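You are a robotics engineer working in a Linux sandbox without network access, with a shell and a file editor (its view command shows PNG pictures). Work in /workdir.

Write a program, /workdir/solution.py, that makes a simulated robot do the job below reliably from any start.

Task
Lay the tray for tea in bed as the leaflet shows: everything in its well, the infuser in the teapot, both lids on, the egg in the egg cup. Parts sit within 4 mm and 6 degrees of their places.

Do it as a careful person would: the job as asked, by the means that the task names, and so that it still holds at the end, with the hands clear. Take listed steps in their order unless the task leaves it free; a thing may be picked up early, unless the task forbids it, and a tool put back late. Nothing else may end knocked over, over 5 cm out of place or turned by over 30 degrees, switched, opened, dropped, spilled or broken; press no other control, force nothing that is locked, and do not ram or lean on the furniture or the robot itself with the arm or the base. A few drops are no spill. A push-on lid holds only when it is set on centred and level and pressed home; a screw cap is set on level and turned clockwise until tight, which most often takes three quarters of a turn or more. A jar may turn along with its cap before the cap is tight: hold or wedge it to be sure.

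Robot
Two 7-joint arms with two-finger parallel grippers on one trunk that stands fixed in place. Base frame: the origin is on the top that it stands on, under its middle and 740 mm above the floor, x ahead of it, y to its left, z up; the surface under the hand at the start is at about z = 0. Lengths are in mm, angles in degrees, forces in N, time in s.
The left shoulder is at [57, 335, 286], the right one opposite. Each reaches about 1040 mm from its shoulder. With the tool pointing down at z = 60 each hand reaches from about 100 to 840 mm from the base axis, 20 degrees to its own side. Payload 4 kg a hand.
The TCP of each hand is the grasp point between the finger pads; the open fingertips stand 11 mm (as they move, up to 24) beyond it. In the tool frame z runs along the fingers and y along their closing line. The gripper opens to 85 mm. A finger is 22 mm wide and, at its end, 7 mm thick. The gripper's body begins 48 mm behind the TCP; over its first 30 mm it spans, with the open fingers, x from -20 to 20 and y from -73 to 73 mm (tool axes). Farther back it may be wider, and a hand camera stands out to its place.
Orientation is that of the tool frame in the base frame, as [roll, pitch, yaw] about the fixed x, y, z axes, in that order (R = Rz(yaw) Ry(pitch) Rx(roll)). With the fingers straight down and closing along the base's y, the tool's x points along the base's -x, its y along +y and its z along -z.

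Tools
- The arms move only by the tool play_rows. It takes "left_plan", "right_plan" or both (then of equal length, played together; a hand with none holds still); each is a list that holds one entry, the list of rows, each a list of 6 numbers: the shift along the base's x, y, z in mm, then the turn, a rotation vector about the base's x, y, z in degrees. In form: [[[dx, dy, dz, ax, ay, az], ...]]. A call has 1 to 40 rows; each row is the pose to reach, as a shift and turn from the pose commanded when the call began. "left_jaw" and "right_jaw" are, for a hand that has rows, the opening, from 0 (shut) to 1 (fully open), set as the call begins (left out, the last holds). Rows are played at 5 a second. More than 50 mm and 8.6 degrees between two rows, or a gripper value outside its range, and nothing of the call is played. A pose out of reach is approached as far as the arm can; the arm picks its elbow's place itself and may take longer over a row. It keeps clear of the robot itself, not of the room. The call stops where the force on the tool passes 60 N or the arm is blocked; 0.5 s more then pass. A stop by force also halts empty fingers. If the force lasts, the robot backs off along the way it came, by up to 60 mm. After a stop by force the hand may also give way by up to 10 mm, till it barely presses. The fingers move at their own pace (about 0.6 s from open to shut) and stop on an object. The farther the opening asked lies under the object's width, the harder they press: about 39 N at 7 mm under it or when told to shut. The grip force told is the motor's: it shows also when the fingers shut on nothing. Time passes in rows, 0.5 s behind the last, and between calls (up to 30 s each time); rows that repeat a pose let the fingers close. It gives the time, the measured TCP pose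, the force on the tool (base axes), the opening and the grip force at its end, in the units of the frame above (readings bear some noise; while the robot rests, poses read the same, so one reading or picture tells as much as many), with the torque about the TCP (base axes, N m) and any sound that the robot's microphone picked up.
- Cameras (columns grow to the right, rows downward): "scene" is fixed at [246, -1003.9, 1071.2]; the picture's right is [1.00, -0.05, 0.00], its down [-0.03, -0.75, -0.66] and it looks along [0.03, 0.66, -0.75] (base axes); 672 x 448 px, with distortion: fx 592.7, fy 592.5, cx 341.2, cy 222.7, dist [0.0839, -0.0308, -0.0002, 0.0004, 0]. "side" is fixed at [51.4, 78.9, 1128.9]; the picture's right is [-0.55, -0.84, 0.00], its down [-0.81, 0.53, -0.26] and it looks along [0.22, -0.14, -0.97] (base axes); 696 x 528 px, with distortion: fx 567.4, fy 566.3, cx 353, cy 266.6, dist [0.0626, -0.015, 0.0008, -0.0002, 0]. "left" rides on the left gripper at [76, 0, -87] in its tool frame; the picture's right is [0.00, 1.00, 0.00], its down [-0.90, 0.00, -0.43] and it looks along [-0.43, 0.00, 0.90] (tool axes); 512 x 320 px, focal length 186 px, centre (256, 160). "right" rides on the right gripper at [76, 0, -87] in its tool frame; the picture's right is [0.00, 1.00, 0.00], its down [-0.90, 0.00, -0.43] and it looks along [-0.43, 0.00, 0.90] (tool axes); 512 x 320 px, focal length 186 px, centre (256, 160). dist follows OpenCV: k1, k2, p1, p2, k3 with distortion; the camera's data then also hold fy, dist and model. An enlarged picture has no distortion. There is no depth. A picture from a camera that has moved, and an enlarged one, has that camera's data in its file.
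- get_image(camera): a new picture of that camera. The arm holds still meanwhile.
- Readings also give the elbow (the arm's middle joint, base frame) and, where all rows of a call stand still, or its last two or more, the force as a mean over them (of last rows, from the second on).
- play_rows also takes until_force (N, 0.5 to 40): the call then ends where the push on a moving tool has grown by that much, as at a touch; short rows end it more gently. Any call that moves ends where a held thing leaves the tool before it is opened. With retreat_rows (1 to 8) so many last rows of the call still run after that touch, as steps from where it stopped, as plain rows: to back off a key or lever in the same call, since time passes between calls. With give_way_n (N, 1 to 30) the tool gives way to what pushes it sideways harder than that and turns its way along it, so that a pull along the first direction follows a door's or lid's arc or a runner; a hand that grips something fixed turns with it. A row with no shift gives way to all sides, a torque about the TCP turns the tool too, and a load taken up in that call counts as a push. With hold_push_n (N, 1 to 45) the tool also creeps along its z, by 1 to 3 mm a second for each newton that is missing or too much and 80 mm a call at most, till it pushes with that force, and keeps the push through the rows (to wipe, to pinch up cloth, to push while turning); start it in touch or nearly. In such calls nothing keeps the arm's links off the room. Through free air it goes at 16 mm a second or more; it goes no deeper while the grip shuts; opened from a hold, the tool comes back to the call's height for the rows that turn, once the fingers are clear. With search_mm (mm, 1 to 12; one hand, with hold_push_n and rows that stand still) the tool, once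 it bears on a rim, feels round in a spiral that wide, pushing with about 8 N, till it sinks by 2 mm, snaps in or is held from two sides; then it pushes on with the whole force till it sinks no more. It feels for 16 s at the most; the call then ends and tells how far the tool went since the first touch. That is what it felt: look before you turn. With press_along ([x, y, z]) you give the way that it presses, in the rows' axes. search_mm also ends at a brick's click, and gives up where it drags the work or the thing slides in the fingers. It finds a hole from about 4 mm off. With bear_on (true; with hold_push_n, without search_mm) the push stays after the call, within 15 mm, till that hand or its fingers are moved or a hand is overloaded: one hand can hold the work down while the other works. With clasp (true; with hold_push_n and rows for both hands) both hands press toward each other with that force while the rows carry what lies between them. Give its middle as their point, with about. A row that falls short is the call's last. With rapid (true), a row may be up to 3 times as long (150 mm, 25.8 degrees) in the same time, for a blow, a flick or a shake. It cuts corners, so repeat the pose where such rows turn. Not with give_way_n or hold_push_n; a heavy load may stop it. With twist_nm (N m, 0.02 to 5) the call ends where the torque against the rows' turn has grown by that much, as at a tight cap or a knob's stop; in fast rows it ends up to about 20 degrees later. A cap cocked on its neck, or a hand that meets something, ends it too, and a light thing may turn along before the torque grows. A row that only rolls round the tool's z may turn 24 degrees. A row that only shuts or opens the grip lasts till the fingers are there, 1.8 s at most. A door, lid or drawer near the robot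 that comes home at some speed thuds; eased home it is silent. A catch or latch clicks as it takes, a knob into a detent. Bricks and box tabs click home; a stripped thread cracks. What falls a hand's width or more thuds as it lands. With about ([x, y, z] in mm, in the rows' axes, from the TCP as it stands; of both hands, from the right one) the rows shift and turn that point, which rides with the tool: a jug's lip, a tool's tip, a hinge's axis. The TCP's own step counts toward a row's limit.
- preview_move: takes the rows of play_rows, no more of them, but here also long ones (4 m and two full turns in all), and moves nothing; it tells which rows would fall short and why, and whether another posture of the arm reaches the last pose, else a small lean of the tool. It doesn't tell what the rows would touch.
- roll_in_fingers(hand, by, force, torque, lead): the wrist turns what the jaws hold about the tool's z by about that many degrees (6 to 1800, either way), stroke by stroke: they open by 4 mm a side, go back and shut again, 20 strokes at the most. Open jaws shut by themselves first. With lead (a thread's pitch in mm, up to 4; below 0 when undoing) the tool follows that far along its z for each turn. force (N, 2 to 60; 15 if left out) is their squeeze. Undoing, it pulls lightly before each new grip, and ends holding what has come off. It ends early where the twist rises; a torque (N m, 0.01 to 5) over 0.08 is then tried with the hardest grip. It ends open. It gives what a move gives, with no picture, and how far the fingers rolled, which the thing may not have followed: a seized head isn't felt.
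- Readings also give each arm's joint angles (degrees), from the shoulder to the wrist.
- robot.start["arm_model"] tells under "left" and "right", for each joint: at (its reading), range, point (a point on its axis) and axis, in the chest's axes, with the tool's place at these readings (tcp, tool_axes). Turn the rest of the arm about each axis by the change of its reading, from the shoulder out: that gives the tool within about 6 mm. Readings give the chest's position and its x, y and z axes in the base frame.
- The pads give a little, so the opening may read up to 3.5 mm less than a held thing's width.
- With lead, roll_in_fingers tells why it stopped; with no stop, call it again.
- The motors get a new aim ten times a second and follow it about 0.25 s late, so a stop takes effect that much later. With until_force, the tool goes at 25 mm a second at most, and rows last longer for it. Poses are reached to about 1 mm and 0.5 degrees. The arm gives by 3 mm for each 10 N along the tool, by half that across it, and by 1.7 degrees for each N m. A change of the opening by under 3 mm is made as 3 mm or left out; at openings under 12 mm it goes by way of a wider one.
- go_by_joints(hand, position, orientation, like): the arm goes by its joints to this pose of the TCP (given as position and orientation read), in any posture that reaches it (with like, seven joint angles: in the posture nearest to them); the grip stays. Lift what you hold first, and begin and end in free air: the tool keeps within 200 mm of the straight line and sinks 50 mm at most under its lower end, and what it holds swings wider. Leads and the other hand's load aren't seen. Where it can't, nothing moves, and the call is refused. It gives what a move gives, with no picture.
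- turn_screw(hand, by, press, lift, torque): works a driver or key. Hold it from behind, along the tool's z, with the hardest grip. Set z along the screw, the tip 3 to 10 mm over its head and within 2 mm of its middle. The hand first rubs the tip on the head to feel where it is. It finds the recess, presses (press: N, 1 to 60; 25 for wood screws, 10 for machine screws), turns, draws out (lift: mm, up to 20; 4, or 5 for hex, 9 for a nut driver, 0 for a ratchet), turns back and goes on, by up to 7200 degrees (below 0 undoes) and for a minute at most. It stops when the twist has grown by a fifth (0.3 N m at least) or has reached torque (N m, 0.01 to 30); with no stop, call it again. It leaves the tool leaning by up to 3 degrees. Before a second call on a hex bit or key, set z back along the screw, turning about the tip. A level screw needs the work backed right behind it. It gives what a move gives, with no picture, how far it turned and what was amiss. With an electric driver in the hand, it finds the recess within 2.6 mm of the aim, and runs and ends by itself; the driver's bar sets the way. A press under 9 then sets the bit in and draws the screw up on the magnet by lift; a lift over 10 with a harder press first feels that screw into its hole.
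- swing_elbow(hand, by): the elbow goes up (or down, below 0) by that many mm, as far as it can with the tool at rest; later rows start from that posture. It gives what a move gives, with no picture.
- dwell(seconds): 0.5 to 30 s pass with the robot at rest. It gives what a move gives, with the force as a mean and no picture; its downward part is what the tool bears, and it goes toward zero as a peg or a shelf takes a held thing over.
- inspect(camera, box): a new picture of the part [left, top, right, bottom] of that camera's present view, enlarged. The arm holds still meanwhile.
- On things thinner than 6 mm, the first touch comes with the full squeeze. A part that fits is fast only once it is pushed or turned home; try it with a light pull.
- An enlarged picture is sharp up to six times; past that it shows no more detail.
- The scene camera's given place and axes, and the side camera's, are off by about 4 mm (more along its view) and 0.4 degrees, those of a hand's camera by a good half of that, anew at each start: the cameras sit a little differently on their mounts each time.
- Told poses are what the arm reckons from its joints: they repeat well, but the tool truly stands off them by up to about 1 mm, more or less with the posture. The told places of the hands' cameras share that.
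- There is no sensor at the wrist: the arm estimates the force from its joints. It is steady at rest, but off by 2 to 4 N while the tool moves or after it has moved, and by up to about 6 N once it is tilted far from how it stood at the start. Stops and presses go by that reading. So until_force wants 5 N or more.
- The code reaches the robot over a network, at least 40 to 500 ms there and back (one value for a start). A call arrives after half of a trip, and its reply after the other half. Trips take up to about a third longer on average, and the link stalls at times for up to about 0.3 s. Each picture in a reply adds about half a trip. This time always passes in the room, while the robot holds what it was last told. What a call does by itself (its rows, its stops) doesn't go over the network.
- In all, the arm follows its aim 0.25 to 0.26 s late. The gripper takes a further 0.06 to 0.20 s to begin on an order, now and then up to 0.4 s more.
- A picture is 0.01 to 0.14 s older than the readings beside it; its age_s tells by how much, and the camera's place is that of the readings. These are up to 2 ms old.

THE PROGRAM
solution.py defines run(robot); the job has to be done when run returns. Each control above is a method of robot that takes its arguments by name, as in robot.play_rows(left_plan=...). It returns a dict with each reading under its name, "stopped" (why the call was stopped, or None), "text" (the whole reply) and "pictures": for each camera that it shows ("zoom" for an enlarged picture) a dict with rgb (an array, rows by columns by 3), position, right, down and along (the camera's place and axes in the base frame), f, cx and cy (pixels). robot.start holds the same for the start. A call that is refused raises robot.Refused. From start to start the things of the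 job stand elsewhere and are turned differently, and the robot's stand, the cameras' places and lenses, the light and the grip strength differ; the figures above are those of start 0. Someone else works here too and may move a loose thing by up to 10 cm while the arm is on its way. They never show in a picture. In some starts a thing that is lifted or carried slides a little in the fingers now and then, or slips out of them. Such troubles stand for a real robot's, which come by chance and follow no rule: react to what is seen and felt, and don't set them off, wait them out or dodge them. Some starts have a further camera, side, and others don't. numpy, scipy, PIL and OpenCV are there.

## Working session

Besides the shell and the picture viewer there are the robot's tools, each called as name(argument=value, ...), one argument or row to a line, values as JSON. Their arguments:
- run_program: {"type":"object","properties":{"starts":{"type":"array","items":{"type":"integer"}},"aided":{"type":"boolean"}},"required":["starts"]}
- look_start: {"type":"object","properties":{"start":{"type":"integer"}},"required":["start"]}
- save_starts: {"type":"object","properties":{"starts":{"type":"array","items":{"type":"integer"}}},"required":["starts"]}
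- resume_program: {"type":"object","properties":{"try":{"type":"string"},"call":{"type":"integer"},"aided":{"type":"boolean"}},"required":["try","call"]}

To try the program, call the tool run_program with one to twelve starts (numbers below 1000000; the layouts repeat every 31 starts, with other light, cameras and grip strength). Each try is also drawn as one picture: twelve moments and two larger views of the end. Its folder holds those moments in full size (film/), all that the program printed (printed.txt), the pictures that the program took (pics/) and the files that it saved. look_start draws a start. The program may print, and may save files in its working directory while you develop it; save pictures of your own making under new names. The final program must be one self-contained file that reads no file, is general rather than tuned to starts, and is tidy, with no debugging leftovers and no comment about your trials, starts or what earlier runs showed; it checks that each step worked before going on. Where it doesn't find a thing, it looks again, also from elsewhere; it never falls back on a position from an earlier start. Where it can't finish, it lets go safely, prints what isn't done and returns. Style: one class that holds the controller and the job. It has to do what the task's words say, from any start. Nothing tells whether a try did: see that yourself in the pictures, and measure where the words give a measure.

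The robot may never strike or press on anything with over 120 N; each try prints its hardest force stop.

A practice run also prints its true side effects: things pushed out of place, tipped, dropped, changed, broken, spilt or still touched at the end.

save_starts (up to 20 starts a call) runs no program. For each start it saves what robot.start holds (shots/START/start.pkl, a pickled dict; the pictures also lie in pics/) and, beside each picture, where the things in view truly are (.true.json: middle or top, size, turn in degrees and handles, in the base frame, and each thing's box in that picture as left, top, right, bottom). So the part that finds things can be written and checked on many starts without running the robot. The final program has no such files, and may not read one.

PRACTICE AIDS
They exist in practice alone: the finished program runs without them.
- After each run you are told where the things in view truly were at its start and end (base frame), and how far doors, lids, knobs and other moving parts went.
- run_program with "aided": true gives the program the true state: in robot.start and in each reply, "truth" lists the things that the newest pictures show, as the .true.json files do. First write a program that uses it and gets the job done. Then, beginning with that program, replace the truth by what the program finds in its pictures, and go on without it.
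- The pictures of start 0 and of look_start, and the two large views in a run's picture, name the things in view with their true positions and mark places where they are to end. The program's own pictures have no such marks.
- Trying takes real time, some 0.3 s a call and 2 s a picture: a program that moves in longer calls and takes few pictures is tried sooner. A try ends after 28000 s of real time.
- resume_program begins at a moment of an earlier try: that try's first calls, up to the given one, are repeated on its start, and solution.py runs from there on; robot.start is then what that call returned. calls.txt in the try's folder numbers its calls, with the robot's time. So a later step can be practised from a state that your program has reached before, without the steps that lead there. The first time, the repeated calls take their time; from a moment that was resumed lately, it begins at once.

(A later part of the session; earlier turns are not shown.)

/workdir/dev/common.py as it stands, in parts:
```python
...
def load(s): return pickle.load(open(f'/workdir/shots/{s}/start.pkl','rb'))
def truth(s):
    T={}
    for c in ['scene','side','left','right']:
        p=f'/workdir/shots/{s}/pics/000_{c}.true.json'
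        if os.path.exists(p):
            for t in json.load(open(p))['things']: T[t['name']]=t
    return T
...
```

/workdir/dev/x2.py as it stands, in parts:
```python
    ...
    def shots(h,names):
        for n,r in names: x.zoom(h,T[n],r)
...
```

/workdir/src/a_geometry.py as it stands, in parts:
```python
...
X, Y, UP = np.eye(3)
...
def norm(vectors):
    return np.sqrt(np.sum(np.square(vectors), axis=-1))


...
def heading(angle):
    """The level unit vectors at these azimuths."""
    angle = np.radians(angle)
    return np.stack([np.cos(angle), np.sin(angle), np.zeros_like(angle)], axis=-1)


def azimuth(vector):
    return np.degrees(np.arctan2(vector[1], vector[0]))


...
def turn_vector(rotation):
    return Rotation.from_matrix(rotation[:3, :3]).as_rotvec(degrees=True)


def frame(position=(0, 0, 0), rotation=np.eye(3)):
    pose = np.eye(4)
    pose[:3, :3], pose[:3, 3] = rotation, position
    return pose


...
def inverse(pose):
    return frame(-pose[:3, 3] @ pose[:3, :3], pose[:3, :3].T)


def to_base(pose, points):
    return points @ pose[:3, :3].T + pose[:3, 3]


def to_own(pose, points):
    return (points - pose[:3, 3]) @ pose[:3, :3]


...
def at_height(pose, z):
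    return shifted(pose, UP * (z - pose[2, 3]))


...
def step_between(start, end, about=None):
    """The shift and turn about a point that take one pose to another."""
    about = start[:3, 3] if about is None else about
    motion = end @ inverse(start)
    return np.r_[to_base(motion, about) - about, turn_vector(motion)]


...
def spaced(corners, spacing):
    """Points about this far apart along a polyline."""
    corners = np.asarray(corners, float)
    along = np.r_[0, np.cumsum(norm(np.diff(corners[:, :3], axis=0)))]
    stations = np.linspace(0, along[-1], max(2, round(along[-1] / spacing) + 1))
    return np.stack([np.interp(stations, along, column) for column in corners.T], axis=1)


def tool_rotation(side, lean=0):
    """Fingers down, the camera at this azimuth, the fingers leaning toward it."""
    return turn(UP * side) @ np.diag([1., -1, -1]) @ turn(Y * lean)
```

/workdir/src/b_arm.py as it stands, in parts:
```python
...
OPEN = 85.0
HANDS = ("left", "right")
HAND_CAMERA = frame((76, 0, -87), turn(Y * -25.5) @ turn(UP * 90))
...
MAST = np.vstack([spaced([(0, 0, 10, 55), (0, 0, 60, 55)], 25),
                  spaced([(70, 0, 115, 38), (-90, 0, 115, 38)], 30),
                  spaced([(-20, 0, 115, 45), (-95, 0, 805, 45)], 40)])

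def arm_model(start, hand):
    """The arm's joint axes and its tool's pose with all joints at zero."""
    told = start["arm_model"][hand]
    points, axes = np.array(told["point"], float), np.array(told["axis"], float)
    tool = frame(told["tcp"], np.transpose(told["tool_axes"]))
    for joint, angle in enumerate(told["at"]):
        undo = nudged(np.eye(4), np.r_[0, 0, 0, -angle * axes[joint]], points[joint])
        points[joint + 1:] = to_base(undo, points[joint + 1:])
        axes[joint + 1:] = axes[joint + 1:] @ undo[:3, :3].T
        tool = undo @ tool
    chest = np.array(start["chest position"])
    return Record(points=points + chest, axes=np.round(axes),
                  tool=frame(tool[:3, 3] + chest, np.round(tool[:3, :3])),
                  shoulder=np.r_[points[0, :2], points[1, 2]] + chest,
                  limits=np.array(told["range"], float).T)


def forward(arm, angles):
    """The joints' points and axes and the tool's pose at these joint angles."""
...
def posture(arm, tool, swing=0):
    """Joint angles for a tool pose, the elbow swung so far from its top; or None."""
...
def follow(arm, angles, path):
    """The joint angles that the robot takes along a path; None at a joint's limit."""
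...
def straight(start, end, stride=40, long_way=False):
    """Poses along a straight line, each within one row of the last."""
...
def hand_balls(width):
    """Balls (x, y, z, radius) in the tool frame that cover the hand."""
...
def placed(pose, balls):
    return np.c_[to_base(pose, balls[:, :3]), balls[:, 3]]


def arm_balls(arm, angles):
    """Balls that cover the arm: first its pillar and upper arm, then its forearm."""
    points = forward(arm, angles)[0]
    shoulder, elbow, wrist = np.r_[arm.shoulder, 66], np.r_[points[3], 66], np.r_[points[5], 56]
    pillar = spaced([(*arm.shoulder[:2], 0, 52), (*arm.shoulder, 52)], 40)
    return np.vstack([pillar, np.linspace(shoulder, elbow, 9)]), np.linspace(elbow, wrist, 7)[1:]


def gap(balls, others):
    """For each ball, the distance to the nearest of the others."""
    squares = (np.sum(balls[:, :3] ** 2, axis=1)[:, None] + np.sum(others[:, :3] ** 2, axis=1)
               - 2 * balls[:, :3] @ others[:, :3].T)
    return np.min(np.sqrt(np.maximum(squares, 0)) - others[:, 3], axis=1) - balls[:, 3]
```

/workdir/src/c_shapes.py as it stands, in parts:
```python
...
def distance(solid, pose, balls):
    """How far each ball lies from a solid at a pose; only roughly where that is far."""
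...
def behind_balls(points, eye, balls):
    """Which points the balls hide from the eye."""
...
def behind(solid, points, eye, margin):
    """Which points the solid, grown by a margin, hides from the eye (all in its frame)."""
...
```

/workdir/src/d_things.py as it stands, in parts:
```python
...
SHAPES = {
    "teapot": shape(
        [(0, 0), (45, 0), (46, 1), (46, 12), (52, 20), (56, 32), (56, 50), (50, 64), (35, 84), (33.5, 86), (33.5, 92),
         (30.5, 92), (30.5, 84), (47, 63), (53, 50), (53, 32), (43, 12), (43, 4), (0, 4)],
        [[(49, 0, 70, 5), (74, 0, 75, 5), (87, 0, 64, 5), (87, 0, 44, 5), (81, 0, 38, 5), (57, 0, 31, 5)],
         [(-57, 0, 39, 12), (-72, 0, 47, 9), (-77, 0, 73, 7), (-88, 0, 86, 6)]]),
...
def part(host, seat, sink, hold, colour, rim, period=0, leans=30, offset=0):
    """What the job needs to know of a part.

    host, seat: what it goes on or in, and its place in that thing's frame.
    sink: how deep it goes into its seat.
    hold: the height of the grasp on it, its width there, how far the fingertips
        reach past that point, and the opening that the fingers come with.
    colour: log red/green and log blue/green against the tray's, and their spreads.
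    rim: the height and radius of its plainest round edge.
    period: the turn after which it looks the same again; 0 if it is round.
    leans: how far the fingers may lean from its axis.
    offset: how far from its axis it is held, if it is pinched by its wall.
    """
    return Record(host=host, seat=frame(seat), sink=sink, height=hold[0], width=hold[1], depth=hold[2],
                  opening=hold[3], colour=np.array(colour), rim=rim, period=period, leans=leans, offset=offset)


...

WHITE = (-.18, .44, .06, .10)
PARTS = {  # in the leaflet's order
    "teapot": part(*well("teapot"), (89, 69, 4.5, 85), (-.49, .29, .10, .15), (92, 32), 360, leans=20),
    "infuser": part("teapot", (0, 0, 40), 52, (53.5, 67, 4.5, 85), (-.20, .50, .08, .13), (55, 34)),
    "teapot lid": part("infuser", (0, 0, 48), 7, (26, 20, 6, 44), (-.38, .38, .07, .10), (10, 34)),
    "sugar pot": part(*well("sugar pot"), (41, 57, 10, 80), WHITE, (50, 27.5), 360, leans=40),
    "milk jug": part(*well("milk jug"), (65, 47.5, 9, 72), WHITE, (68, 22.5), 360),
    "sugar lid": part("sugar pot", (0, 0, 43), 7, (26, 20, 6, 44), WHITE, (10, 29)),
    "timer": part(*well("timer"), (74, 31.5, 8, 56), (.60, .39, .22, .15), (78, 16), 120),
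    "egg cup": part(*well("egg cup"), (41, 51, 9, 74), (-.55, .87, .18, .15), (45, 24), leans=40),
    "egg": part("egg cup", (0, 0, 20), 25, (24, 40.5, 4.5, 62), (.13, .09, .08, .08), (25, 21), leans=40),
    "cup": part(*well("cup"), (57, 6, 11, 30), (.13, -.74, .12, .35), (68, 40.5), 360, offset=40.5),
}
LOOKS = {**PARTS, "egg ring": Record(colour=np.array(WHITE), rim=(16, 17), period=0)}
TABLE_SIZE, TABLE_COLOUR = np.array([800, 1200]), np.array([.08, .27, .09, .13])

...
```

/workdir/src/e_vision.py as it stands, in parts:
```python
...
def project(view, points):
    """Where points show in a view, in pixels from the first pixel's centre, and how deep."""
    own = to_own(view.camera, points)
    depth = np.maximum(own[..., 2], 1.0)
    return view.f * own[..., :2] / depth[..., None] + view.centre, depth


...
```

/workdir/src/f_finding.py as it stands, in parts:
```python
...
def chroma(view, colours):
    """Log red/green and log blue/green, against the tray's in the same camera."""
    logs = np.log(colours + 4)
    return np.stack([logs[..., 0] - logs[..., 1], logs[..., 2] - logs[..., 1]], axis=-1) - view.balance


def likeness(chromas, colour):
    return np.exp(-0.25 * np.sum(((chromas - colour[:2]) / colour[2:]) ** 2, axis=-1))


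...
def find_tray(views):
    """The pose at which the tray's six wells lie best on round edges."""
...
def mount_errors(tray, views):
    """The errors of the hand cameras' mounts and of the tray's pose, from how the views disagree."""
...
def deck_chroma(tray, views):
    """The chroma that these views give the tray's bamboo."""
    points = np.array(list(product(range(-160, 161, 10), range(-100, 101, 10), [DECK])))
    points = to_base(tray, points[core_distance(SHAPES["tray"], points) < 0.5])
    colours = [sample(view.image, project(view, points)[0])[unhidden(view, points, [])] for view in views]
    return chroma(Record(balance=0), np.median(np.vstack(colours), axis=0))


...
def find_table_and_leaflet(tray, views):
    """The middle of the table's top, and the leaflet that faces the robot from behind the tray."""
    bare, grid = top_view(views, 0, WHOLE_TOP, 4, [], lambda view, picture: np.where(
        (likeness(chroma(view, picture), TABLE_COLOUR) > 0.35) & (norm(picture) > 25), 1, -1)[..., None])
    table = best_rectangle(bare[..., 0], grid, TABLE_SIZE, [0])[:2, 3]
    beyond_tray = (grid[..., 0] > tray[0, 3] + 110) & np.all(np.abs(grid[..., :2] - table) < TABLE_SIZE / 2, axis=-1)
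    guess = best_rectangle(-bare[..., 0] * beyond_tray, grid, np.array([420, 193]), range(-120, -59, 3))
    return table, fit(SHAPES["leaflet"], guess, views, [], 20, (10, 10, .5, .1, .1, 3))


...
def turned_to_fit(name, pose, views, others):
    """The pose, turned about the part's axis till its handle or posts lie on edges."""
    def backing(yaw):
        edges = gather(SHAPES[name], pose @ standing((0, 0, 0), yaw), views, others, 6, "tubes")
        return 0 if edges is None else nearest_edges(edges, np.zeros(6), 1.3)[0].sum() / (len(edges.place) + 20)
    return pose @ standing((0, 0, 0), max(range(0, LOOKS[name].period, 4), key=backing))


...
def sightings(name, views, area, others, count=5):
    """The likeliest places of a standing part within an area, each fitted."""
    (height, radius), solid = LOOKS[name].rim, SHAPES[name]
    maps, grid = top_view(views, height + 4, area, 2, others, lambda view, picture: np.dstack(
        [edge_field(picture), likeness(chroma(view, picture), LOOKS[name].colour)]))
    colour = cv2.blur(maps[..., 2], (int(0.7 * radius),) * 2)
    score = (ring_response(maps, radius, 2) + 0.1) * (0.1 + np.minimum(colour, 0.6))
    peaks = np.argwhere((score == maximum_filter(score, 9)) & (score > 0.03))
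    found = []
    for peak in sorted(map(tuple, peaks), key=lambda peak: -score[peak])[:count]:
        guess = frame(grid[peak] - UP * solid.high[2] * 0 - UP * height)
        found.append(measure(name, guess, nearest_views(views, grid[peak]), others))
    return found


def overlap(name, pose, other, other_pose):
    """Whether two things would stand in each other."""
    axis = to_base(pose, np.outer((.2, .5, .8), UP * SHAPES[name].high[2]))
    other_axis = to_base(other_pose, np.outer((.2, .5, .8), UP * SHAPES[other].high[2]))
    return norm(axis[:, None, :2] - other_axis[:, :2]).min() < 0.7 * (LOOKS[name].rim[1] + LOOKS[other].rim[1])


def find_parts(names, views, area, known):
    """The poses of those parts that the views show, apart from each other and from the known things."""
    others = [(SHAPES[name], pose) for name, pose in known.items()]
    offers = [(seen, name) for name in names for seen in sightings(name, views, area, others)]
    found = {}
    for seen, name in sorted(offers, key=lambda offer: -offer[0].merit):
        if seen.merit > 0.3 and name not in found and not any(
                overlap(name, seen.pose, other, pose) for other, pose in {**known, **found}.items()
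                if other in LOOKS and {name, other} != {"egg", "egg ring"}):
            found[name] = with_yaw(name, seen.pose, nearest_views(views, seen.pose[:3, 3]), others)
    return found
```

```bash
cd /workdir && cat > src/h_class.py <<'E'
# ----------------------------------------------------------------- the job

TILE = (104, 0, 408, 190)
HOVER = 70
PARKS = {"left": frame((260, 330, 400), tool_rotation(0)), "right": frame((240, -460, 400), tool_rotation(0))}
SURVEY = {  # x, y, z, side, lean
    "left": [(200, 330, 330, 0, -10), (350, 300, 330, 0, 0), (530, 300, 330, 0, 0), (500, 60, 330, 0, 0),
             (200, 60, 330, 0, -10), (330, -50, 260, 0, 0), (290, -50, 260, 180, 0)],
    "right": [(190, -460, 330, 0, -10), (350, -430, 330, 0, 0), (530, -430, 330, 0, 0), (530, -200, 330, 0, 0),
              (200, -170, 330, 0, -10), (330, -50, 260, 0, 0), (290, -50, 260, 180, 0)]}


class TeaTray:
    """Holds the controller, what is known of the room, and the job.

    A step that goes wrong raises RuntimeError, after which the part is looked
    for again and the step is tried anew.
    """

    def __init__(self, robot):
        self.robot = robot
        self.readings, self.tools = {}, {}
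        self.note(robot.start)
        self.arms = {hand: arm_model(robot.start, hand) for hand in HANDS}
        self.mounts = {hand: np.eye(4) for hand in HANDS}
        self.balances = {hand: np.zeros(3) for hand in HANDS}
        self.resting = {hand: self.body(hand) for hand in HANDS}
        self.parked = set()
        self.bounds, self.fixtures = Record(far=680, left=435, right=-565), MAST
        self.things = {}
        self.load = None
        self.label_read = False

    # -- controller

    def note(self, reply):
        self.readings.update(reply)
        for hand in HANDS:
            if hand + "_position" in reply:
                rotation = Rotation.from_euler("xyz", reply[hand + "_orientation"], degrees=True)
                self.tools[hand] = frame(reply[hand + "_position"], rotation.as_matrix())
        if self.load:
            self.things[self.load.name] = self.tools[self.load.hand] @ inverse(self.load.grip)
        return reply.get("stopped")

    def angles(self, hand):
        return np.array(self.readings[hand + "_joint angles"], float)

    def width(self, hand):
        return int(np.clip(round(self.readings[hand + "_gripper_width"]), 0, OPEN))

    def play(self, hand, path, **options):
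        """Moves the tool through these poses; returns why it was stopped, if it was."""
        start = self.tools[hand]
        while path:
            rows = [step_between(start, pose) for pose in path[:40]]
            count = next((index + 1 for index, row in enumerate(rows) if norm(row[3:]) > 160), len(rows))
            plan = {hand + "_plan": [[row.tolist() for row in rows[:count]]]}
            if stopped := self.note(self.robot.play_rows(**plan, **options)):
                return stopped
            start, path = path[count - 1], path[count:]
        return None

    def move(self, hand, path):
        """Moves the tool through poses in free air."""
        if stopped := self.play(hand, path):
            raise RuntimeError(f"the {hand} arm was stopped: {stopped}")
        if path and norm(path[-1][:3, 3] - self.tools[hand][:3, 3]) > 6:
            raise RuntimeError(f"the {hand} arm fell short")

    def set_jaw(self, hand, width):
        self.play(hand, [self.tools[hand]], **{hand + "_jaw": min(width / OPEN, 1.0)})

    def swing_to(self, hand, tool, angles):
        orientation = Rotation.from_matrix(tool[:3, :3]).as_euler("xyz", degrees=True)
        if stopped := self.note(self.robot.go_by_joints(
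                hand=hand, position=tool[:3, 3].tolist(), orientation=orientation.tolist(), like=angles.tolist())):
            raise RuntimeError(f"the {hand} arm was stopped: {stopped}")

    def lens(self, hand, tool):
        """The whole view, without a picture, of a hand's camera at a tool pose."""
        shot = self.robot.start["pictures"][hand]
        return Record(camera=tool @ HAND_CAMERA @ self.mounts[hand], f=shot["f"],
                      centre=np.array([shot["cx"], shot["cy"]]))

    def view(self, hand, shot):
        axes = Rotation.from_matrix(np.transpose([shot["right"], shot["down"], shot["along"]])).as_matrix()
        told = frame(shot["position"], axes)
        tool = told @ inverse(HAND_CAMERA)
        fingers = placed(tool, hand_balls(self.width(hand)))
        robot = np.vstack([fingers[fingers[:, 3] < 23] + (0, 0, 0, 1.2), self.arms[hand].pillar,
                           *arm_balls(self.arms[hand], self.angles(hand)), self.body(other(hand)), self.fixtures])
        return Record(hand=hand, tool=tool, image=np.float32(shot["rgb"]), told=told, camera=told @ self.mounts[hand],
                      f=shot["f"], centre=np.array([shot["cx"], shot["cy"]]) - 0.5,
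                      robot=robot[norm(robot[:, :3] - told[:3, 3]) > robot[:, 3] + 10], balance=self.balances[hand])

    def picture(self, hand, point=None, radius=None):
        """A view of all that shows above the fingers, or enlarged round a point."""
        window = TILE
        if point is not None:
            lens = self.lens(hand, self.tools[hand])
            pixel, depth = project(lens, point)
            half = np.clip(1.1 * radius * lens.f / depth / lens.centre[1], 1 / 6, 1) * lens.centre
            pixel = np.clip(pixel, half, 2 * lens.centre - half)
            window = np.r_[pixel - half, pixel + half]
        reply = self.robot.inspect(camera=hand, box=[int(round(edge)) for edge in window])
        view = self.view(hand, reply["pictures"]["zoom"])
        self.tools[hand] = view.tool
        self.note({})
        return view

    # -- keeping clear

    def body(self, hand):
        """Balls that cover a whole arm as it stands."""
        arm = self.arms[hand]
        return np.vstack([arm.pillar, *arm_balls(arm, self.angles(hand)),
                          placed(self.tools[hand], hand_balls(self.width(hand)))])

    def others(self, *names):
        return [(SHAPES[name], pose) for name, pose in self.things.items() if name not in names]

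    def room_gap(self, balls, ignore=()):
        """How far each ball lies from the top, the walls, the shelf, the pillars and the things."""
        (x, y, z, radius), bounds = balls.T, self.bounds
        flat = np.min([z - 6, bounds.far - x, bounds.left - y, np.maximum(y - bounds.right, bounds.far - 400 - x)], axis=0)
        return np.min([flat - radius, gap(balls, self.fixtures)]
                      + [distance(solid, pose, balls) for solid, pose in self.others(*ignore)], axis=0)

    def hand_gaps(self, tools, width, ignore=()):
        """For each tool pose, how far the hand keeps from the room."""
        balls = np.vstack([placed(tool, hand_balls(width)) for tool in tools])
        pillars = np.vstack([arm.pillar for arm in self.arms.values()])
        return np.minimum(self.room_gap(balls, ignore), gap(balls, pillars)).reshape(len(tools), -1).min(axis=1)

    def track_gap(self, hand, track, width, ignore=()):
        """How far an arm and its hand keep from everything along a track of joint angles."""
        arm, hands, links, nearest = self.arms[hand], [], [], np.inf
        for angles in track:
            upper, fore = arm_balls(arm, angles)
            hands.append(placed(forward(arm, angles)[2], hand_balls(width)))
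            links += [upper[2:], fore]
            nearest = min(nearest, gap(hands[-1], np.vstack([arm.pillar, upper])).min())
        balls = np.vstack(hands + links)
        return min(nearest, self.room_gap(balls, ignore).min(), gap(balls, self.resting[other(hand)]).min())

    def load_gap(self, name, poses, ignore=()):
        """How far a part keeps from the room at these poses."""
        balls = np.vstack([placed(pose, SHAPES[name].skin) for pose in poses])
        pillars = np.vstack([arm.pillar for arm in self.arms.values()])
        return min(self.room_gap(balls, (name, *ignore)).min(), gap(balls, pillars).min())

    def clear_end(self, hand, angles, path, width, margin, ignore=()):
        """The joint angles at the end of a path, if the arm can follow it and keep clear."""
        track = follow(self.arms[hand], angles, path)
        return track[-1] if track and self.track_gap(hand, track, width, ignore) > margin else None

    def clear_swing(self, hand, start, end):
        """Whether the arm can go by its joints from one posture straight to another."""
        track = np.linspace(start, end, int(np.abs(end - start).max() / 6) + 2)
        line = np.array([forward(self.arms[hand], angles)[2][:3, 3] for angles in track])
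        stray = norm(line[:, None] - np.linspace(line[0], line[-1], 30)).min(axis=1).max()
        return (stray < 180 and line[:, 2].min() > min(line[[0, -1], 2]) - 40
                and self.track_gap(hand, track[1:], self.width(hand)) > 12)

    def travel(self, hand, target):
        """Takes the empty hand to a pose, elbow up; returns False if there is no clear way."""
        arm, width, tool, angles = self.arms[hand], self.width(hand), self.tools[hand], self.angles(hand)
        wanted = posture(arm, target)
        if wanted is None or self.track_gap(hand, [wanted], width) < 8:
            return False
        margin = min(12, self.track_gap(hand, [angles], width) - 1.5)
        end = self.clear_end(hand, angles, straight(tool, target, 25), width, margin) if margin > 5 else None
        if end is not None and norm(forward(arm, end)[0][3] - forward(arm, wanted)[0][3]) < 45 \
                and np.abs(end - wanted).max() < 50:
            self.take_turn(hand)
            self.move(hand, straight(tool, target))
            return True
        for height, by_park in product((210, 290, 370), (False, True)):
            up, over = (at_height(pose, max(pose[2, 3], height)) for pose in (tool, target))
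            stops = [PARKS[hand]] * by_park + [over]
            postures = [self.clear_end(hand, angles, straight(tool, up, 25), width, margin)]
            postures += [posture(arm, stop) for stop in stops]
            if any(each is None for each in postures) \
                    or not all(self.clear_swing(hand, *pair) for pair in zip(postures, postures[1:])) \
                    or self.clear_end(hand, postures[-1], straight(over, target, 25), width, 7) is None:
                continue
            self.take_turn(hand)
            if up[2, 3] > tool[2, 3]:
                self.move(hand, straight(tool, up))
            for stop, like in zip(stops, postures[1:]):
                self.swing_to(hand, stop, like)
            if over[2, 3] > target[2, 3]:
                self.move(hand, straight(self.tools[hand], target))
            return True
        return False

    def take_turn(self, hand):
        """Only one arm at a time is away from its parking place."""
        if hand in self.parked:
            self.park(other(hand))
            self.parked.remove(hand)

    def park(self, hand):
        if hand not in self.parked:
            if not self.travel(hand, PARKS[hand]):
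                raise RuntimeError(f"the {hand} arm has no clear way back")
            self.resting[hand] = self.body(hand)
            self.parked.add(hand)

    # -- looking

    def look_from(self, point, sides, incline, reach, others):
        """Takes a camera to where it sees a point from one of these azimuths; returns its hand, or None."""
        options = []
        for side in sides:
            eye = point + reach * (heading(side) * np.sin(np.radians(incline)) + UP * np.cos(np.radians(incline)))
            if any(behind(solid, to_own(pose, point[None]), to_own(pose, eye), 8)[0] for solid, pose in others):
                continue
            for hand, twist, lean in product(HANDS, (0, -40, 40, -80, 80, -130, 130, 180), (0, -20, 20, 45)):
                rotation = tool_rotation(side + twist, lean)
                tool = frame(eye - rotation @ HAND_CAMERA[:3, 3], rotation)
                column, row = project(self.lens(hand, tool), point)[0]
                if abs(column - 256) > 130 or not 55 < row < 150 or (angles := posture(self.arms[hand], tool)) is None:
                    continue
                effort = np.abs(angles - self.angles(hand))[[1, 3, 4, 5, 6]].max() + 50 * (hand in self.parked)
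                effort += 0.2 * norm(point - self.arms[hand].shoulder) + 0.3 * abs(angles[6]) + 0.2 * abs(column - 256)
                options.append((effort + 0.5 * abs(lean), hand, tool, angles, eye))
        for _, hand, tool, angles, eye in sorted(options, key=lambda option: option[0])[:60]:
            robot = np.vstack([self.arms[hand].pillar, *arm_balls(self.arms[hand], angles), self.resting[other(hand)], MAST])
            if not behind_balls(point[None], eye, robot + (0, 0, 0, 12))[0] and self.travel(hand, tool):
                return hand
        return None

    def survey_views(self, stations):
        views = []
        for hand in HANDS:
            for x, y, z, side, lean in stations[hand]:
                if self.travel(hand, frame((x, y, z), tool_rotation(side, lean))):
                    views.append(self.picture(hand))
        return views

    def survey(self):
        """Finds the tray, calibrates both hand cameras on it, and finds all else."""
        first_views = [self.view(hand, self.robot.start["pictures"][hand]) for hand in HANDS]
        for hand in HANDS:
            self.move(hand, straight(self.tools[hand], at_height(self.tools[hand], 340)))
            self.resting[hand] = self.body(hand)
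        for hand in HANDS:
            self.park(hand)
        views = self.survey_views(SURVEY)
        tray = find_tray(views)
        errors = mount_errors(tray.pose, views)
        self.things["tray"], self.mounts = errors.tray, errors.mounts
        for view in views + first_views:
            view.camera = view.told @ self.mounts[view.hand]
        for hand in HANDS:
            self.balances[hand][:] = deck_chroma(errors.tray, [view for view in views if view.hand == hand])
        table, leaflet = find_table_and_leaflet(errors.tray, views + first_views)
        (far, left), right = table + TABLE_SIZE / 2, table[1] - TABLE_SIZE[1] / 2
        self.bounds = Record(far=far, left=left, right=right)
        self.fixtures = np.vstack([MAST, (far - 65, left - 70, 55, 75)])
        for view in views:
            view.robot = np.vstack([view.robot, self.fixtures[-1]])
        self.things["leaflet"] = leaflet.pose
        self.things.update(find_parts(LOOKS, views, (far - 800, right, far, left), self.things))


def run(robot):
    TeaTray(robot).work()
E
python - <<'E'
s=open('src/b_arm.py').read()
s=s.replace('''    chest = np.array(start["chest position"])
    return Record(points=points + chest, axes=np.round(axes),
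                  tool=frame(tool[:3, 3] + chest, np.round(tool[:3, :3])),
                  shoulder=np.r_[points[0, :2], points[1, 2]] + chest,
                  limits=np.array(told["range"], float).T)''','''    chest = np.array(start["chest position"])
    shoulder = np.r_[points[0, :2], points[1, 2]] + chest
    return Record(points=points + chest, axes=np.round(axes), limits=np.array(told["range"], float).T,
                  tool=frame(tool[:3, 3] + chest, np.round(tool[:3, :3])), shoulder=shoulder,
                  pillar=spaced([(*shoulder[:2], 10, 52), (*shoulder, 52)], 30))''')
s=s.replace('''    """Balls that cover the arm: first its pillar and upper arm, then its forearm."""''','''    """Balls that cover the upper arm, and balls that cover the forearm."""''')
s=s.replace('''    pillar = spaced([(*arm.shoulder[:2], 0, 52), (*arm.shoulder, 52)], 40)
    return np.vstack([pillar, np.linspace(shoulder, elbow, 9)]), np.linspace(elbow, wrist, 7)[1:]''','''    return np.linspace(shoulder, elbow, 9), np.linspace(elbow, wrist, 7)[1:]''')
s=s.replace('''def arm_model(start, hand):''','''def other(hand):
    return HANDS[1 - HANDS.index(hand)]


def arm_model(start, hand):''')
open('src/b_arm.py','w').write(s)
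s=open('src/f_finding.py').read()
s=s.replace('''    """Log red/green and log blue/green, against the tray's in the same camera."""
    logs = np.log(colours + 4)
    return np.stack([logs[..., 0] - logs[..., 1], logs[..., 2] - logs[..., 1]], axis=-1) - view.balance''','''    """Log red/green, log blue/green and log green, against the tray's in the same camera."""
    return np.log(colours + 4) @ np.float32([[1, 0, 0], [-1, -1, 1], [0, 1, 0]]) - np.float32(view.balance)''')
s=s.replace("(chromas - colour[:2]) / colour[2:]","(chromas - colour[0]) / colour[1]")
s=s.replace("grid[peak] - UP * solid.high[2] * 0 - UP * height","grid[peak] - UP * height").replace("(height, radius), solid = LOOKS[name].rim, SHAPES[name]","height, radius = LOOKS[name].rim")
s=s.replace("likeness(chroma(view, picture), TABLE_COLOUR) > 0.35) & (norm(picture) > 25), 1, -1)","likeness(chroma(view, picture), TABLE_COLOUR) > 0.3), 1, -1)").replace("        (likeness(chroma(view, picture), TABLE_COLOUR) > 0.3), 1","        likeness(chroma(view, picture), TABLE_COLOUR) > 0.3, 1")
s=s.replace("range(0, LOOKS[name].period, 4)","range(-LOOKS[name].period // 2, LOOKS[name].period // 2, 4)")
s=s.replace("for other, pose in {**known","for rival, pose in {**known").replace("overlap(name, seen.pose, other, pose)","overlap(name, seen.pose, rival, pose)").replace("if other in LOOKS and {name, other}","if rival in LOOKS and {name, rival}")
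s=s.replace("def overlap(name, pose, other, other_pose)","def overlap(name, pose, rival, rival_pose)").replace("other_axis","rival_axis").replace("to_base(other_pose","to_base(rival_pose").replace("SHAPES[other]","SHAPES[rival]").replace("LOOKS[other]","LOOKS[rival]")
open('src/f_finding.py','w').write(s)
s=open('src/d_things.py').read()
for a,b in {"(-.18, .44, .06, .10)":"(-.18, .44, 0), (.06, .10, .7)","(-.49, .29, .10, .15)":"((-.49, .29, -.9), (.10, .15, .7))","(-.20, .50, .08, .13)":"((-.20, .50, -.2), (.08, .13, 1))","(-.38, .38, .07, .10)":"((-.38, .38, .1), (.07, .10, .5))","(.60, .39, .22, .15)":"((.60, .39, -.9), (.22, .15, .6))","(-.55, .87, .18, .15)":"((-.55, .87, -1.1), (.18, .15, .7))","(.13, .09, .08, .08)":"((.13, .09, -.3), (.08, .08, .3))","(.13, -.74, .12, .35)":"((.13, -.74, -.6), (.12, .35, .6))","[.08, .27, .09, .13]":"[(.08, .27, -.9), (.09, .13, .6)]"}.items():
    assert a in s; s=s.replace(a,b)
s=s.replace("colour: log red/green and log blue/green against the tray's, and their spreads.","colour: its chroma (see there), and the spread of that.")
open('src/d_things.py','w').write(s)
s=open('src/a_geometry.py').read()
s=s.replace("    return Rotation.from_matrix(rotation[:3, :3]).as_rotvec(degrees=True)","    return Rotation.from_matrix(rotation[:3, :3]).as_rotvec(degrees=True)")
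open('src/a_geometry.py','w').write(s)
E
cat > dev/x6.py <<'E'


def run(robot):
    import sys,json,time; sys.stdout=open("log.txt","w",buffering=1); np.set_printoptions(precision=1,suppress=True,linewidth=170)
    job=TeaTray(robot); shots=[]; old=job.picture
    def picture(hand,*a,tag='',**k):
        v=old(hand,*a,**k); shots.append(dict(hand=hand,tool=v.tool.tolist(),width=job.width(hand),tag=tag)); return v
    job.picture=picture
    job.survey(); print(job.readings['time'],job.bounds,{n:p[:3,3] for n,p in job.things.items()})
    for n in list(PARTS)+['egg ring']:
        pose=job.things[n]; S=SHAPES[n]; c=to_base(pose,S.middle); a=azimuth(pose[:,0])+(90 if n=='teapot' else 0)
        for side,inc in ((0,55),(60,28),(120,50),(180,58),(240,33),(300,45))[:2 if n=='egg ring' else 6]:
            for reach in(200,260,330):
                t=time.time(); h=job.look_from(c,[a+side+d for d in(0,-15,15)],inc,reach+(60 if n=='teapot' else 0),job.others(n))
                if h: break
            print(n,side,h,reach,job.readings['time'],'%.1f'%(time.time()-t),job.angles(h) if h else '')
            if h: picture(h,c,S.size*(.95 if n in('teapot','cup') else .9),tag=n)
    json.dump(dict(shots=shots,things={n:p.tolist() for n,p in job.things.items()},mounts={h:m.tolist() for h,m in job.mounts.items()},truth={t['name']:t for t in robot.start.get('truth',[])}),open('shots.json','w'))
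E
cat src/[a-h]_*.py dev/x6.py > solution.py; python -c "import solution"; python - <<'E'
import sys; sys.path.insert(0,'dev')
from common import *
print([s for s in range(31) if all(t['tilt']==0 for t in truth(s).values())])
E
```

```text
[2, 3, 5, 7, 8, 19, 22, 24, 26, 30]
```

```bash
cd /workdir && ls && ls src dev && wc -l src/*.py dev/*.py && cat src/a_geometry.py src/b_arm.py
```

```text
dev
out
pics
runs
shots
solution.py
src
start0
dev:
ba_tray.py
common.py
lib.py
sheet.py
t_find.py
x1.py
x2.py
x3.py
x4.py
x5.py
x6.py
x_base.py

src:
a_geometry.py
b_arm.py
c_shapes.py
d_things.py
e_vision.py
f_finding.py
h_class.py
  116 src/a_geometry.py
  140 src/b_arm.py
  137 src/c_shapes.py
  101 src/d_things.py
  138 src/e_vision.py
  202 src/f_finding.py
  270 src/h_class.py
   38 dev/ba_tray.py
   57 dev/common.py
   32 dev/lib.py
   13 dev/sheet.py
   20 dev/t_find.py
   21 dev/x1.py
   25 dev/x2.py
   43 dev/x3.py
   46 dev/x4.py
   23 dev/x5.py
   18 dev/x6.py
   72 dev/x_base.py
 1512 total
"""Lays the tea tray as the leaflet shows.

The hand cameras find every part by fitting the outline of its known shape to
the edges in the pictures. A planner picks a hand and a grasp that clear the
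room at both ends, and each part is measured again in the fingers, lowered
until it is felt to sit, and checked in its place.

Lengths are in mm and angles in degrees. A pose is a 4 x 4 matrix in the base
frame. A thing's own frame has its origin under its axis, at its foot.
"""
from functools import lru_cache
from itertools import product
from types import SimpleNamespace as Record

import cv2
import numpy as np
from scipy.ndimage import gaussian_filter1d, maximum_filter
from scipy.spatial.transform import Rotation

X, Y, UP = np.eye(3)


# ---------------------------------------------------------------- geometry

def norm(vectors):
    return np.sqrt(np.sum(np.square(vectors), axis=-1))


def unit(vectors):
    return vectors / np.maximum(norm(vectors), 1e-9)[..., None]


def wrapped(angle, period=360):
    return (angle + period / 2) % period - period / 2


def heading(angle):
    """The level unit vectors at these azimuths."""
    angle = np.radians(angle)
    return np.stack([np.cos(angle), np.sin(angle), np.zeros_like(angle)], axis=-1)


def azimuth(vector):
    return np.degrees(np.arctan2(vector[1], vector[0]))


def turn(vector):
    """The rotation matrix of a rotation vector."""
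    return cv2.Rodrigues(np.radians(vector, dtype=float))[0]


def turn_vector(rotation):
    return Rotation.from_matrix(rotation[:3, :3]).as_rotvec(degrees=True)


def frame(position=(0, 0, 0), rotation=np.eye(3)):
    pose = np.eye(4)
    pose[:3, :3], pose[:3, 3] = rotation, position
    return pose


def standing(position, yaw=0):
    return frame(position, turn(UP * yaw))


def inverse(pose):
    return frame(-pose[:3, 3] @ pose[:3, :3], pose[:3, :3].T)


def to_base(pose, points):
    return points @ pose[:3, :3].T + pose[:3, 3]


def to_own(pose, points):
    return (points - pose[:3, 3]) @ pose[:3, :3]


def shifted(pose, shift):
    return frame(pose[:3, 3] + shift, pose[:3, :3])


def at_height(pose, z):
    return shifted(pose, UP * (z - pose[2, 3]))


def nudged(pose, step, about):
    """The pose after a shift (step[:3]) and a turn (step[3:]) about a point."""
    rotation = turn(step[3:])
    return frame(about + step[:3] - rotation @ about, rotation) @ pose


def step_between(start, end, about=None):
    """The shift and turn about a point that take one pose to another."""
    about = start[:3, 3] if about is None else about
    motion = end @ inverse(start)
    return np.r_[to_base(motion, about) - about, turn_vector(motion)]


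def tilt(pose, other=np.eye(4)):
    """The angle between the z axes of two poses."""
    return np.degrees(np.arccos(np.clip(pose[:3, 2] @ other[:3, 2], -1, 1)))


def spaced(corners, spacing):
    """Points about this far apart along a polyline."""
    corners = np.asarray(corners, float)
    along = np.r_[0, np.cumsum(norm(np.diff(corners[:, :3], axis=0)))]
    stations = np.linspace(0, along[-1], max(2, round(along[-1] / spacing) + 1))
    return np.stack([np.interp(stations, along, column) for column in corners.T], axis=1)


def tool_rotation(side, lean=0):
    """Fingers down, the camera at this azimuth, the fingers leaning toward it."""
    return turn(UP * side) @ np.diag([1., -1, -1]) @ turn(Y * lean)


# ------------------------------------------------------------ arm and hand

UPPER_ARM, FOREARM, WRIST_TO_TCP = 420.8, 314.3, 309.5
OPEN = 85.0
HANDS = ("left", "right")
HAND_CAMERA = frame((76, 0, -87), turn(Y * -25.5) @ turn(UP * 90))
JOINT_MARGINS = np.array([4, 4, 4, 1.5, 4, 3, 5])
MAST = np.vstack([spaced([(0, 0, 10, 55), (0, 0, 60, 55)], 25),
                  spaced([(70, 0, 115, 38), (-90, 0, 115, 38)], 30),
                  spaced([(-20, 0, 115, 45), (-95, 0, 805, 45)], 40)])


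def other(hand):
    return HANDS[1 - HANDS.index(hand)]


def arm_model(start, hand):
    """The arm's joint axes and its tool's pose with all joints at zero."""
    told = start["arm_model"][hand]
    points, axes = np.array(told["point"], float), np.array(told["axis"], float)
    tool = frame(told["tcp"], np.transpose(told["tool_axes"]))
    for joint, angle in enumerate(told["at"]):
        undo = nudged(np.eye(4), np.r_[0, 0, 0, -angle * axes[joint]], points[joint])
        points[joint + 1:] = to_base(undo, points[joint + 1:])
        axes[joint + 1:] = axes[joint + 1:] @ undo[:3, :3].T
        tool = undo @ tool
    chest = np.array(start["chest position"])
    shoulder = np.r_[points[0, :2], points[1, 2]] + chest
    return Record(points=points + chest, axes=np.round(axes), limits=np.array(told["range"], float).T,
                  tool=frame(tool[:3, 3] + chest, np.round(tool[:3, :3])), shoulder=shoulder,
                  pillar=spaced([(*shoulder[:2], 10, 52), (*shoulder, 52)], 30))


def forward(arm, angles):
    """The joints' points and axes and the tool's pose at these joint angles."""
    rotation, shift = np.eye(3), np.zeros(3)
    points, axes = np.empty((7, 3)), np.empty((7, 3))
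    for joint, angle in enumerate(angles):
        points[joint] = rotation @ arm.points[joint] + shift
        axes[joint] = rotation @ arm.axes[joint]
        step = turn(axes[joint] * angle)
        rotation, shift = step @ rotation, step @ (shift - points[joint]) + points[joint]
    return points, axes, frame(shift, rotation) @ arm.tool


def within_limits(arm, angles):
    return np.all(angles > arm.limits[0] + JOINT_MARGINS) and np.all(angles < arm.limits[1] - JOINT_MARGINS)


def posture(arm, tool, swing=0):
    """Joint angles for a tool pose, the elbow swung so far from its top; or None."""
    wrist = tool[:3, 3] - WRIST_TO_TCP * tool[:3, 2] - arm.shoulder
    reach = norm(wrist)
    if not 150 < reach < UPPER_ARM + FOREARM - 5:
        return None
    line = wrist / reach
    along = (UPPER_ARM ** 2 + reach ** 2 - FOREARM ** 2) / (2 * reach)
    aside = turn(line * swing) @ unit(UP - line * line[2])
    elbow = along * line + np.sqrt(UPPER_ARM ** 2 - along ** 2) * aside
    sense = 1 if elbow[:2] @ wrist[:2] > 0 else -1
    q1, q2 = azimuth(sense * elbow), sense * np.degrees(np.arccos(elbow[2] / UPPER_ARM))
    rotation = turn(UP * q1) @ turn(Y * q2)
    forearm = unit(wrist - elbow) @ rotation
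    q3, q4 = azimuth(forearm), np.degrees(np.arccos(forearm[2]))
    rest = (rotation @ turn(UP * q3) @ turn(Y * q4)).T @ tool[:3, :3] @ arm.tool[:3, :3].T
    q5, q6 = azimuth(rest[:, 2]), np.degrees(np.arccos(rest[2, 2]))
    q7 = azimuth((-rest[2, 0], rest[2, 1]))
    angles = np.array([q1, q2, q3, q4, q5, q6, q7]) * arm.axes.sum(axis=1)
    return angles if within_limits(arm, angles) else None


def follow(arm, angles, path):
    """The joint angles that the robot takes along a path; None at a joint's limit."""
    scale = np.r_[np.full(3, 1e-3), np.full(3, np.pi / 180)]
    track = []
    for pose in path:
        for _ in range(2):
            points, axes, tool = forward(arm, angles)
            jacobian = np.hstack([np.cross(axes, tool[:3, 3] - points) / 1000, axes]).T
            error = step_between(tool, pose) * scale
            angles = angles + np.degrees(jacobian.T @ np.linalg.solve(
                jacobian @ jacobian.T + 1e-6 * np.eye(6), error))
        if norm(error[:3]) > 0.01 or not within_limits(arm, angles):
            return None
        track.append(angles)
    return track


def straight(start, end, stride=40, long_way=False):
    """Poses along a straight line, each within one row of the last."""
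    shift, rotation = end[:3, 3] - start[:3, 3], end[:3, :3] @ start[:3, :3].T
    yaw = 2 * azimuth((1 + np.trace(rotation), rotation[1, 0] - rotation[0, 1]))
    lean = turn_vector(turn(-UP * yaw) @ rotation)
    if long_way:
        yaw -= np.copysign(360, yaw)
    count = max(1, int(np.ceil(max(norm(shift) / stride, np.hypot(yaw, norm(lean)) / 8))))
    return [frame(start[:3, 3] + shift * part, turn(UP * yaw * part) @ turn(lean * part) @ start[:3, :3])
            for part in np.arange(1, count + 1) / count]


def fingertip(width):
    """How far the fingertips stand beyond the TCP at this opening."""
    return 11 + (np.sqrt(57.15 ** 2 - (width / 2 - 4.9) ** 2) - 43) * 13 / 13.9


@lru_cache(maxsize=None)
def hand_balls(width):
    """Balls (x, y, z, radius) in the tool frame that cover the hand."""
    y, z = width / 2, fingertip(width)
    knuckle = np.interp(width, (0, 40, 85), (56, 62, 67)), np.interp(width, (0, 40, 85), (-66, -76, -88))
    chains = [[(x, y + 3.7, z - 3.7, 4.4), (x, y + 3.7, z - 35, 4.4)] for x in (-7.3, 0, 7.3)]
    chains += [[(0, y + 8, z - 12, 7), (0, y + 10, z - 44, 8)]]
    chains += [[(x, y + 8, z - 45, 8), (x, 13, -78, 8)] for x in (-12, 12)]
    chains += [[(x, y + 12, z - 47, 9), (x, y + 25, z - 52, 10), (x, *knuckle, 11), (x, 35, -100, 11)]
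               for x in (-7, 7)]
    finger = np.vstack([spaced(chain, 1.5 * chain[0][3]) for chain in chains])
    body = [(0, -14, -69, 22), (0, 14, -69, 22), (0, 0, -100, 42), (0, 0, -130, 42), (0, 0, -160, 46),
            (-43, 0, -101, 26), (80, 0, -98, 25), (55, 0, -112, 20), (54, -24, -154, 33), (54, 24, -154, 33),
            (0, 0, -200, 50), (0, 0, -240, 50), (0, 0, -275, 50)]
    return np.vstack([finger, finger * (1, -1, 1, 1), body])


def placed(pose, balls):
    return np.c_[to_base(pose, balls[:, :3]), balls[:, 3]]


def arm_balls(arm, angles):
    """Balls that cover the upper arm, and balls that cover the forearm."""
    points = forward(arm, angles)[0]
    shoulder, elbow, wrist = np.r_[arm.shoulder, 66], np.r_[points[3], 66], np.r_[points[5], 56]
    return np.linspace(shoulder, elbow, 9), np.linspace(elbow, wrist, 7)[1:]


def gap(balls, others):
    """For each ball, the distance to the nearest of the others."""
    squares = (np.sum(balls[:, :3] ** 2, axis=1)[:, None] + np.sum(others[:, :3] ** 2, axis=1)
               - 2 * balls[:, :3] @ others[:, :3].T)
    return np.min(np.sqrt(np.maximum(squares, 0)) - others[:, 3], axis=1) - balls[:, 3]
```

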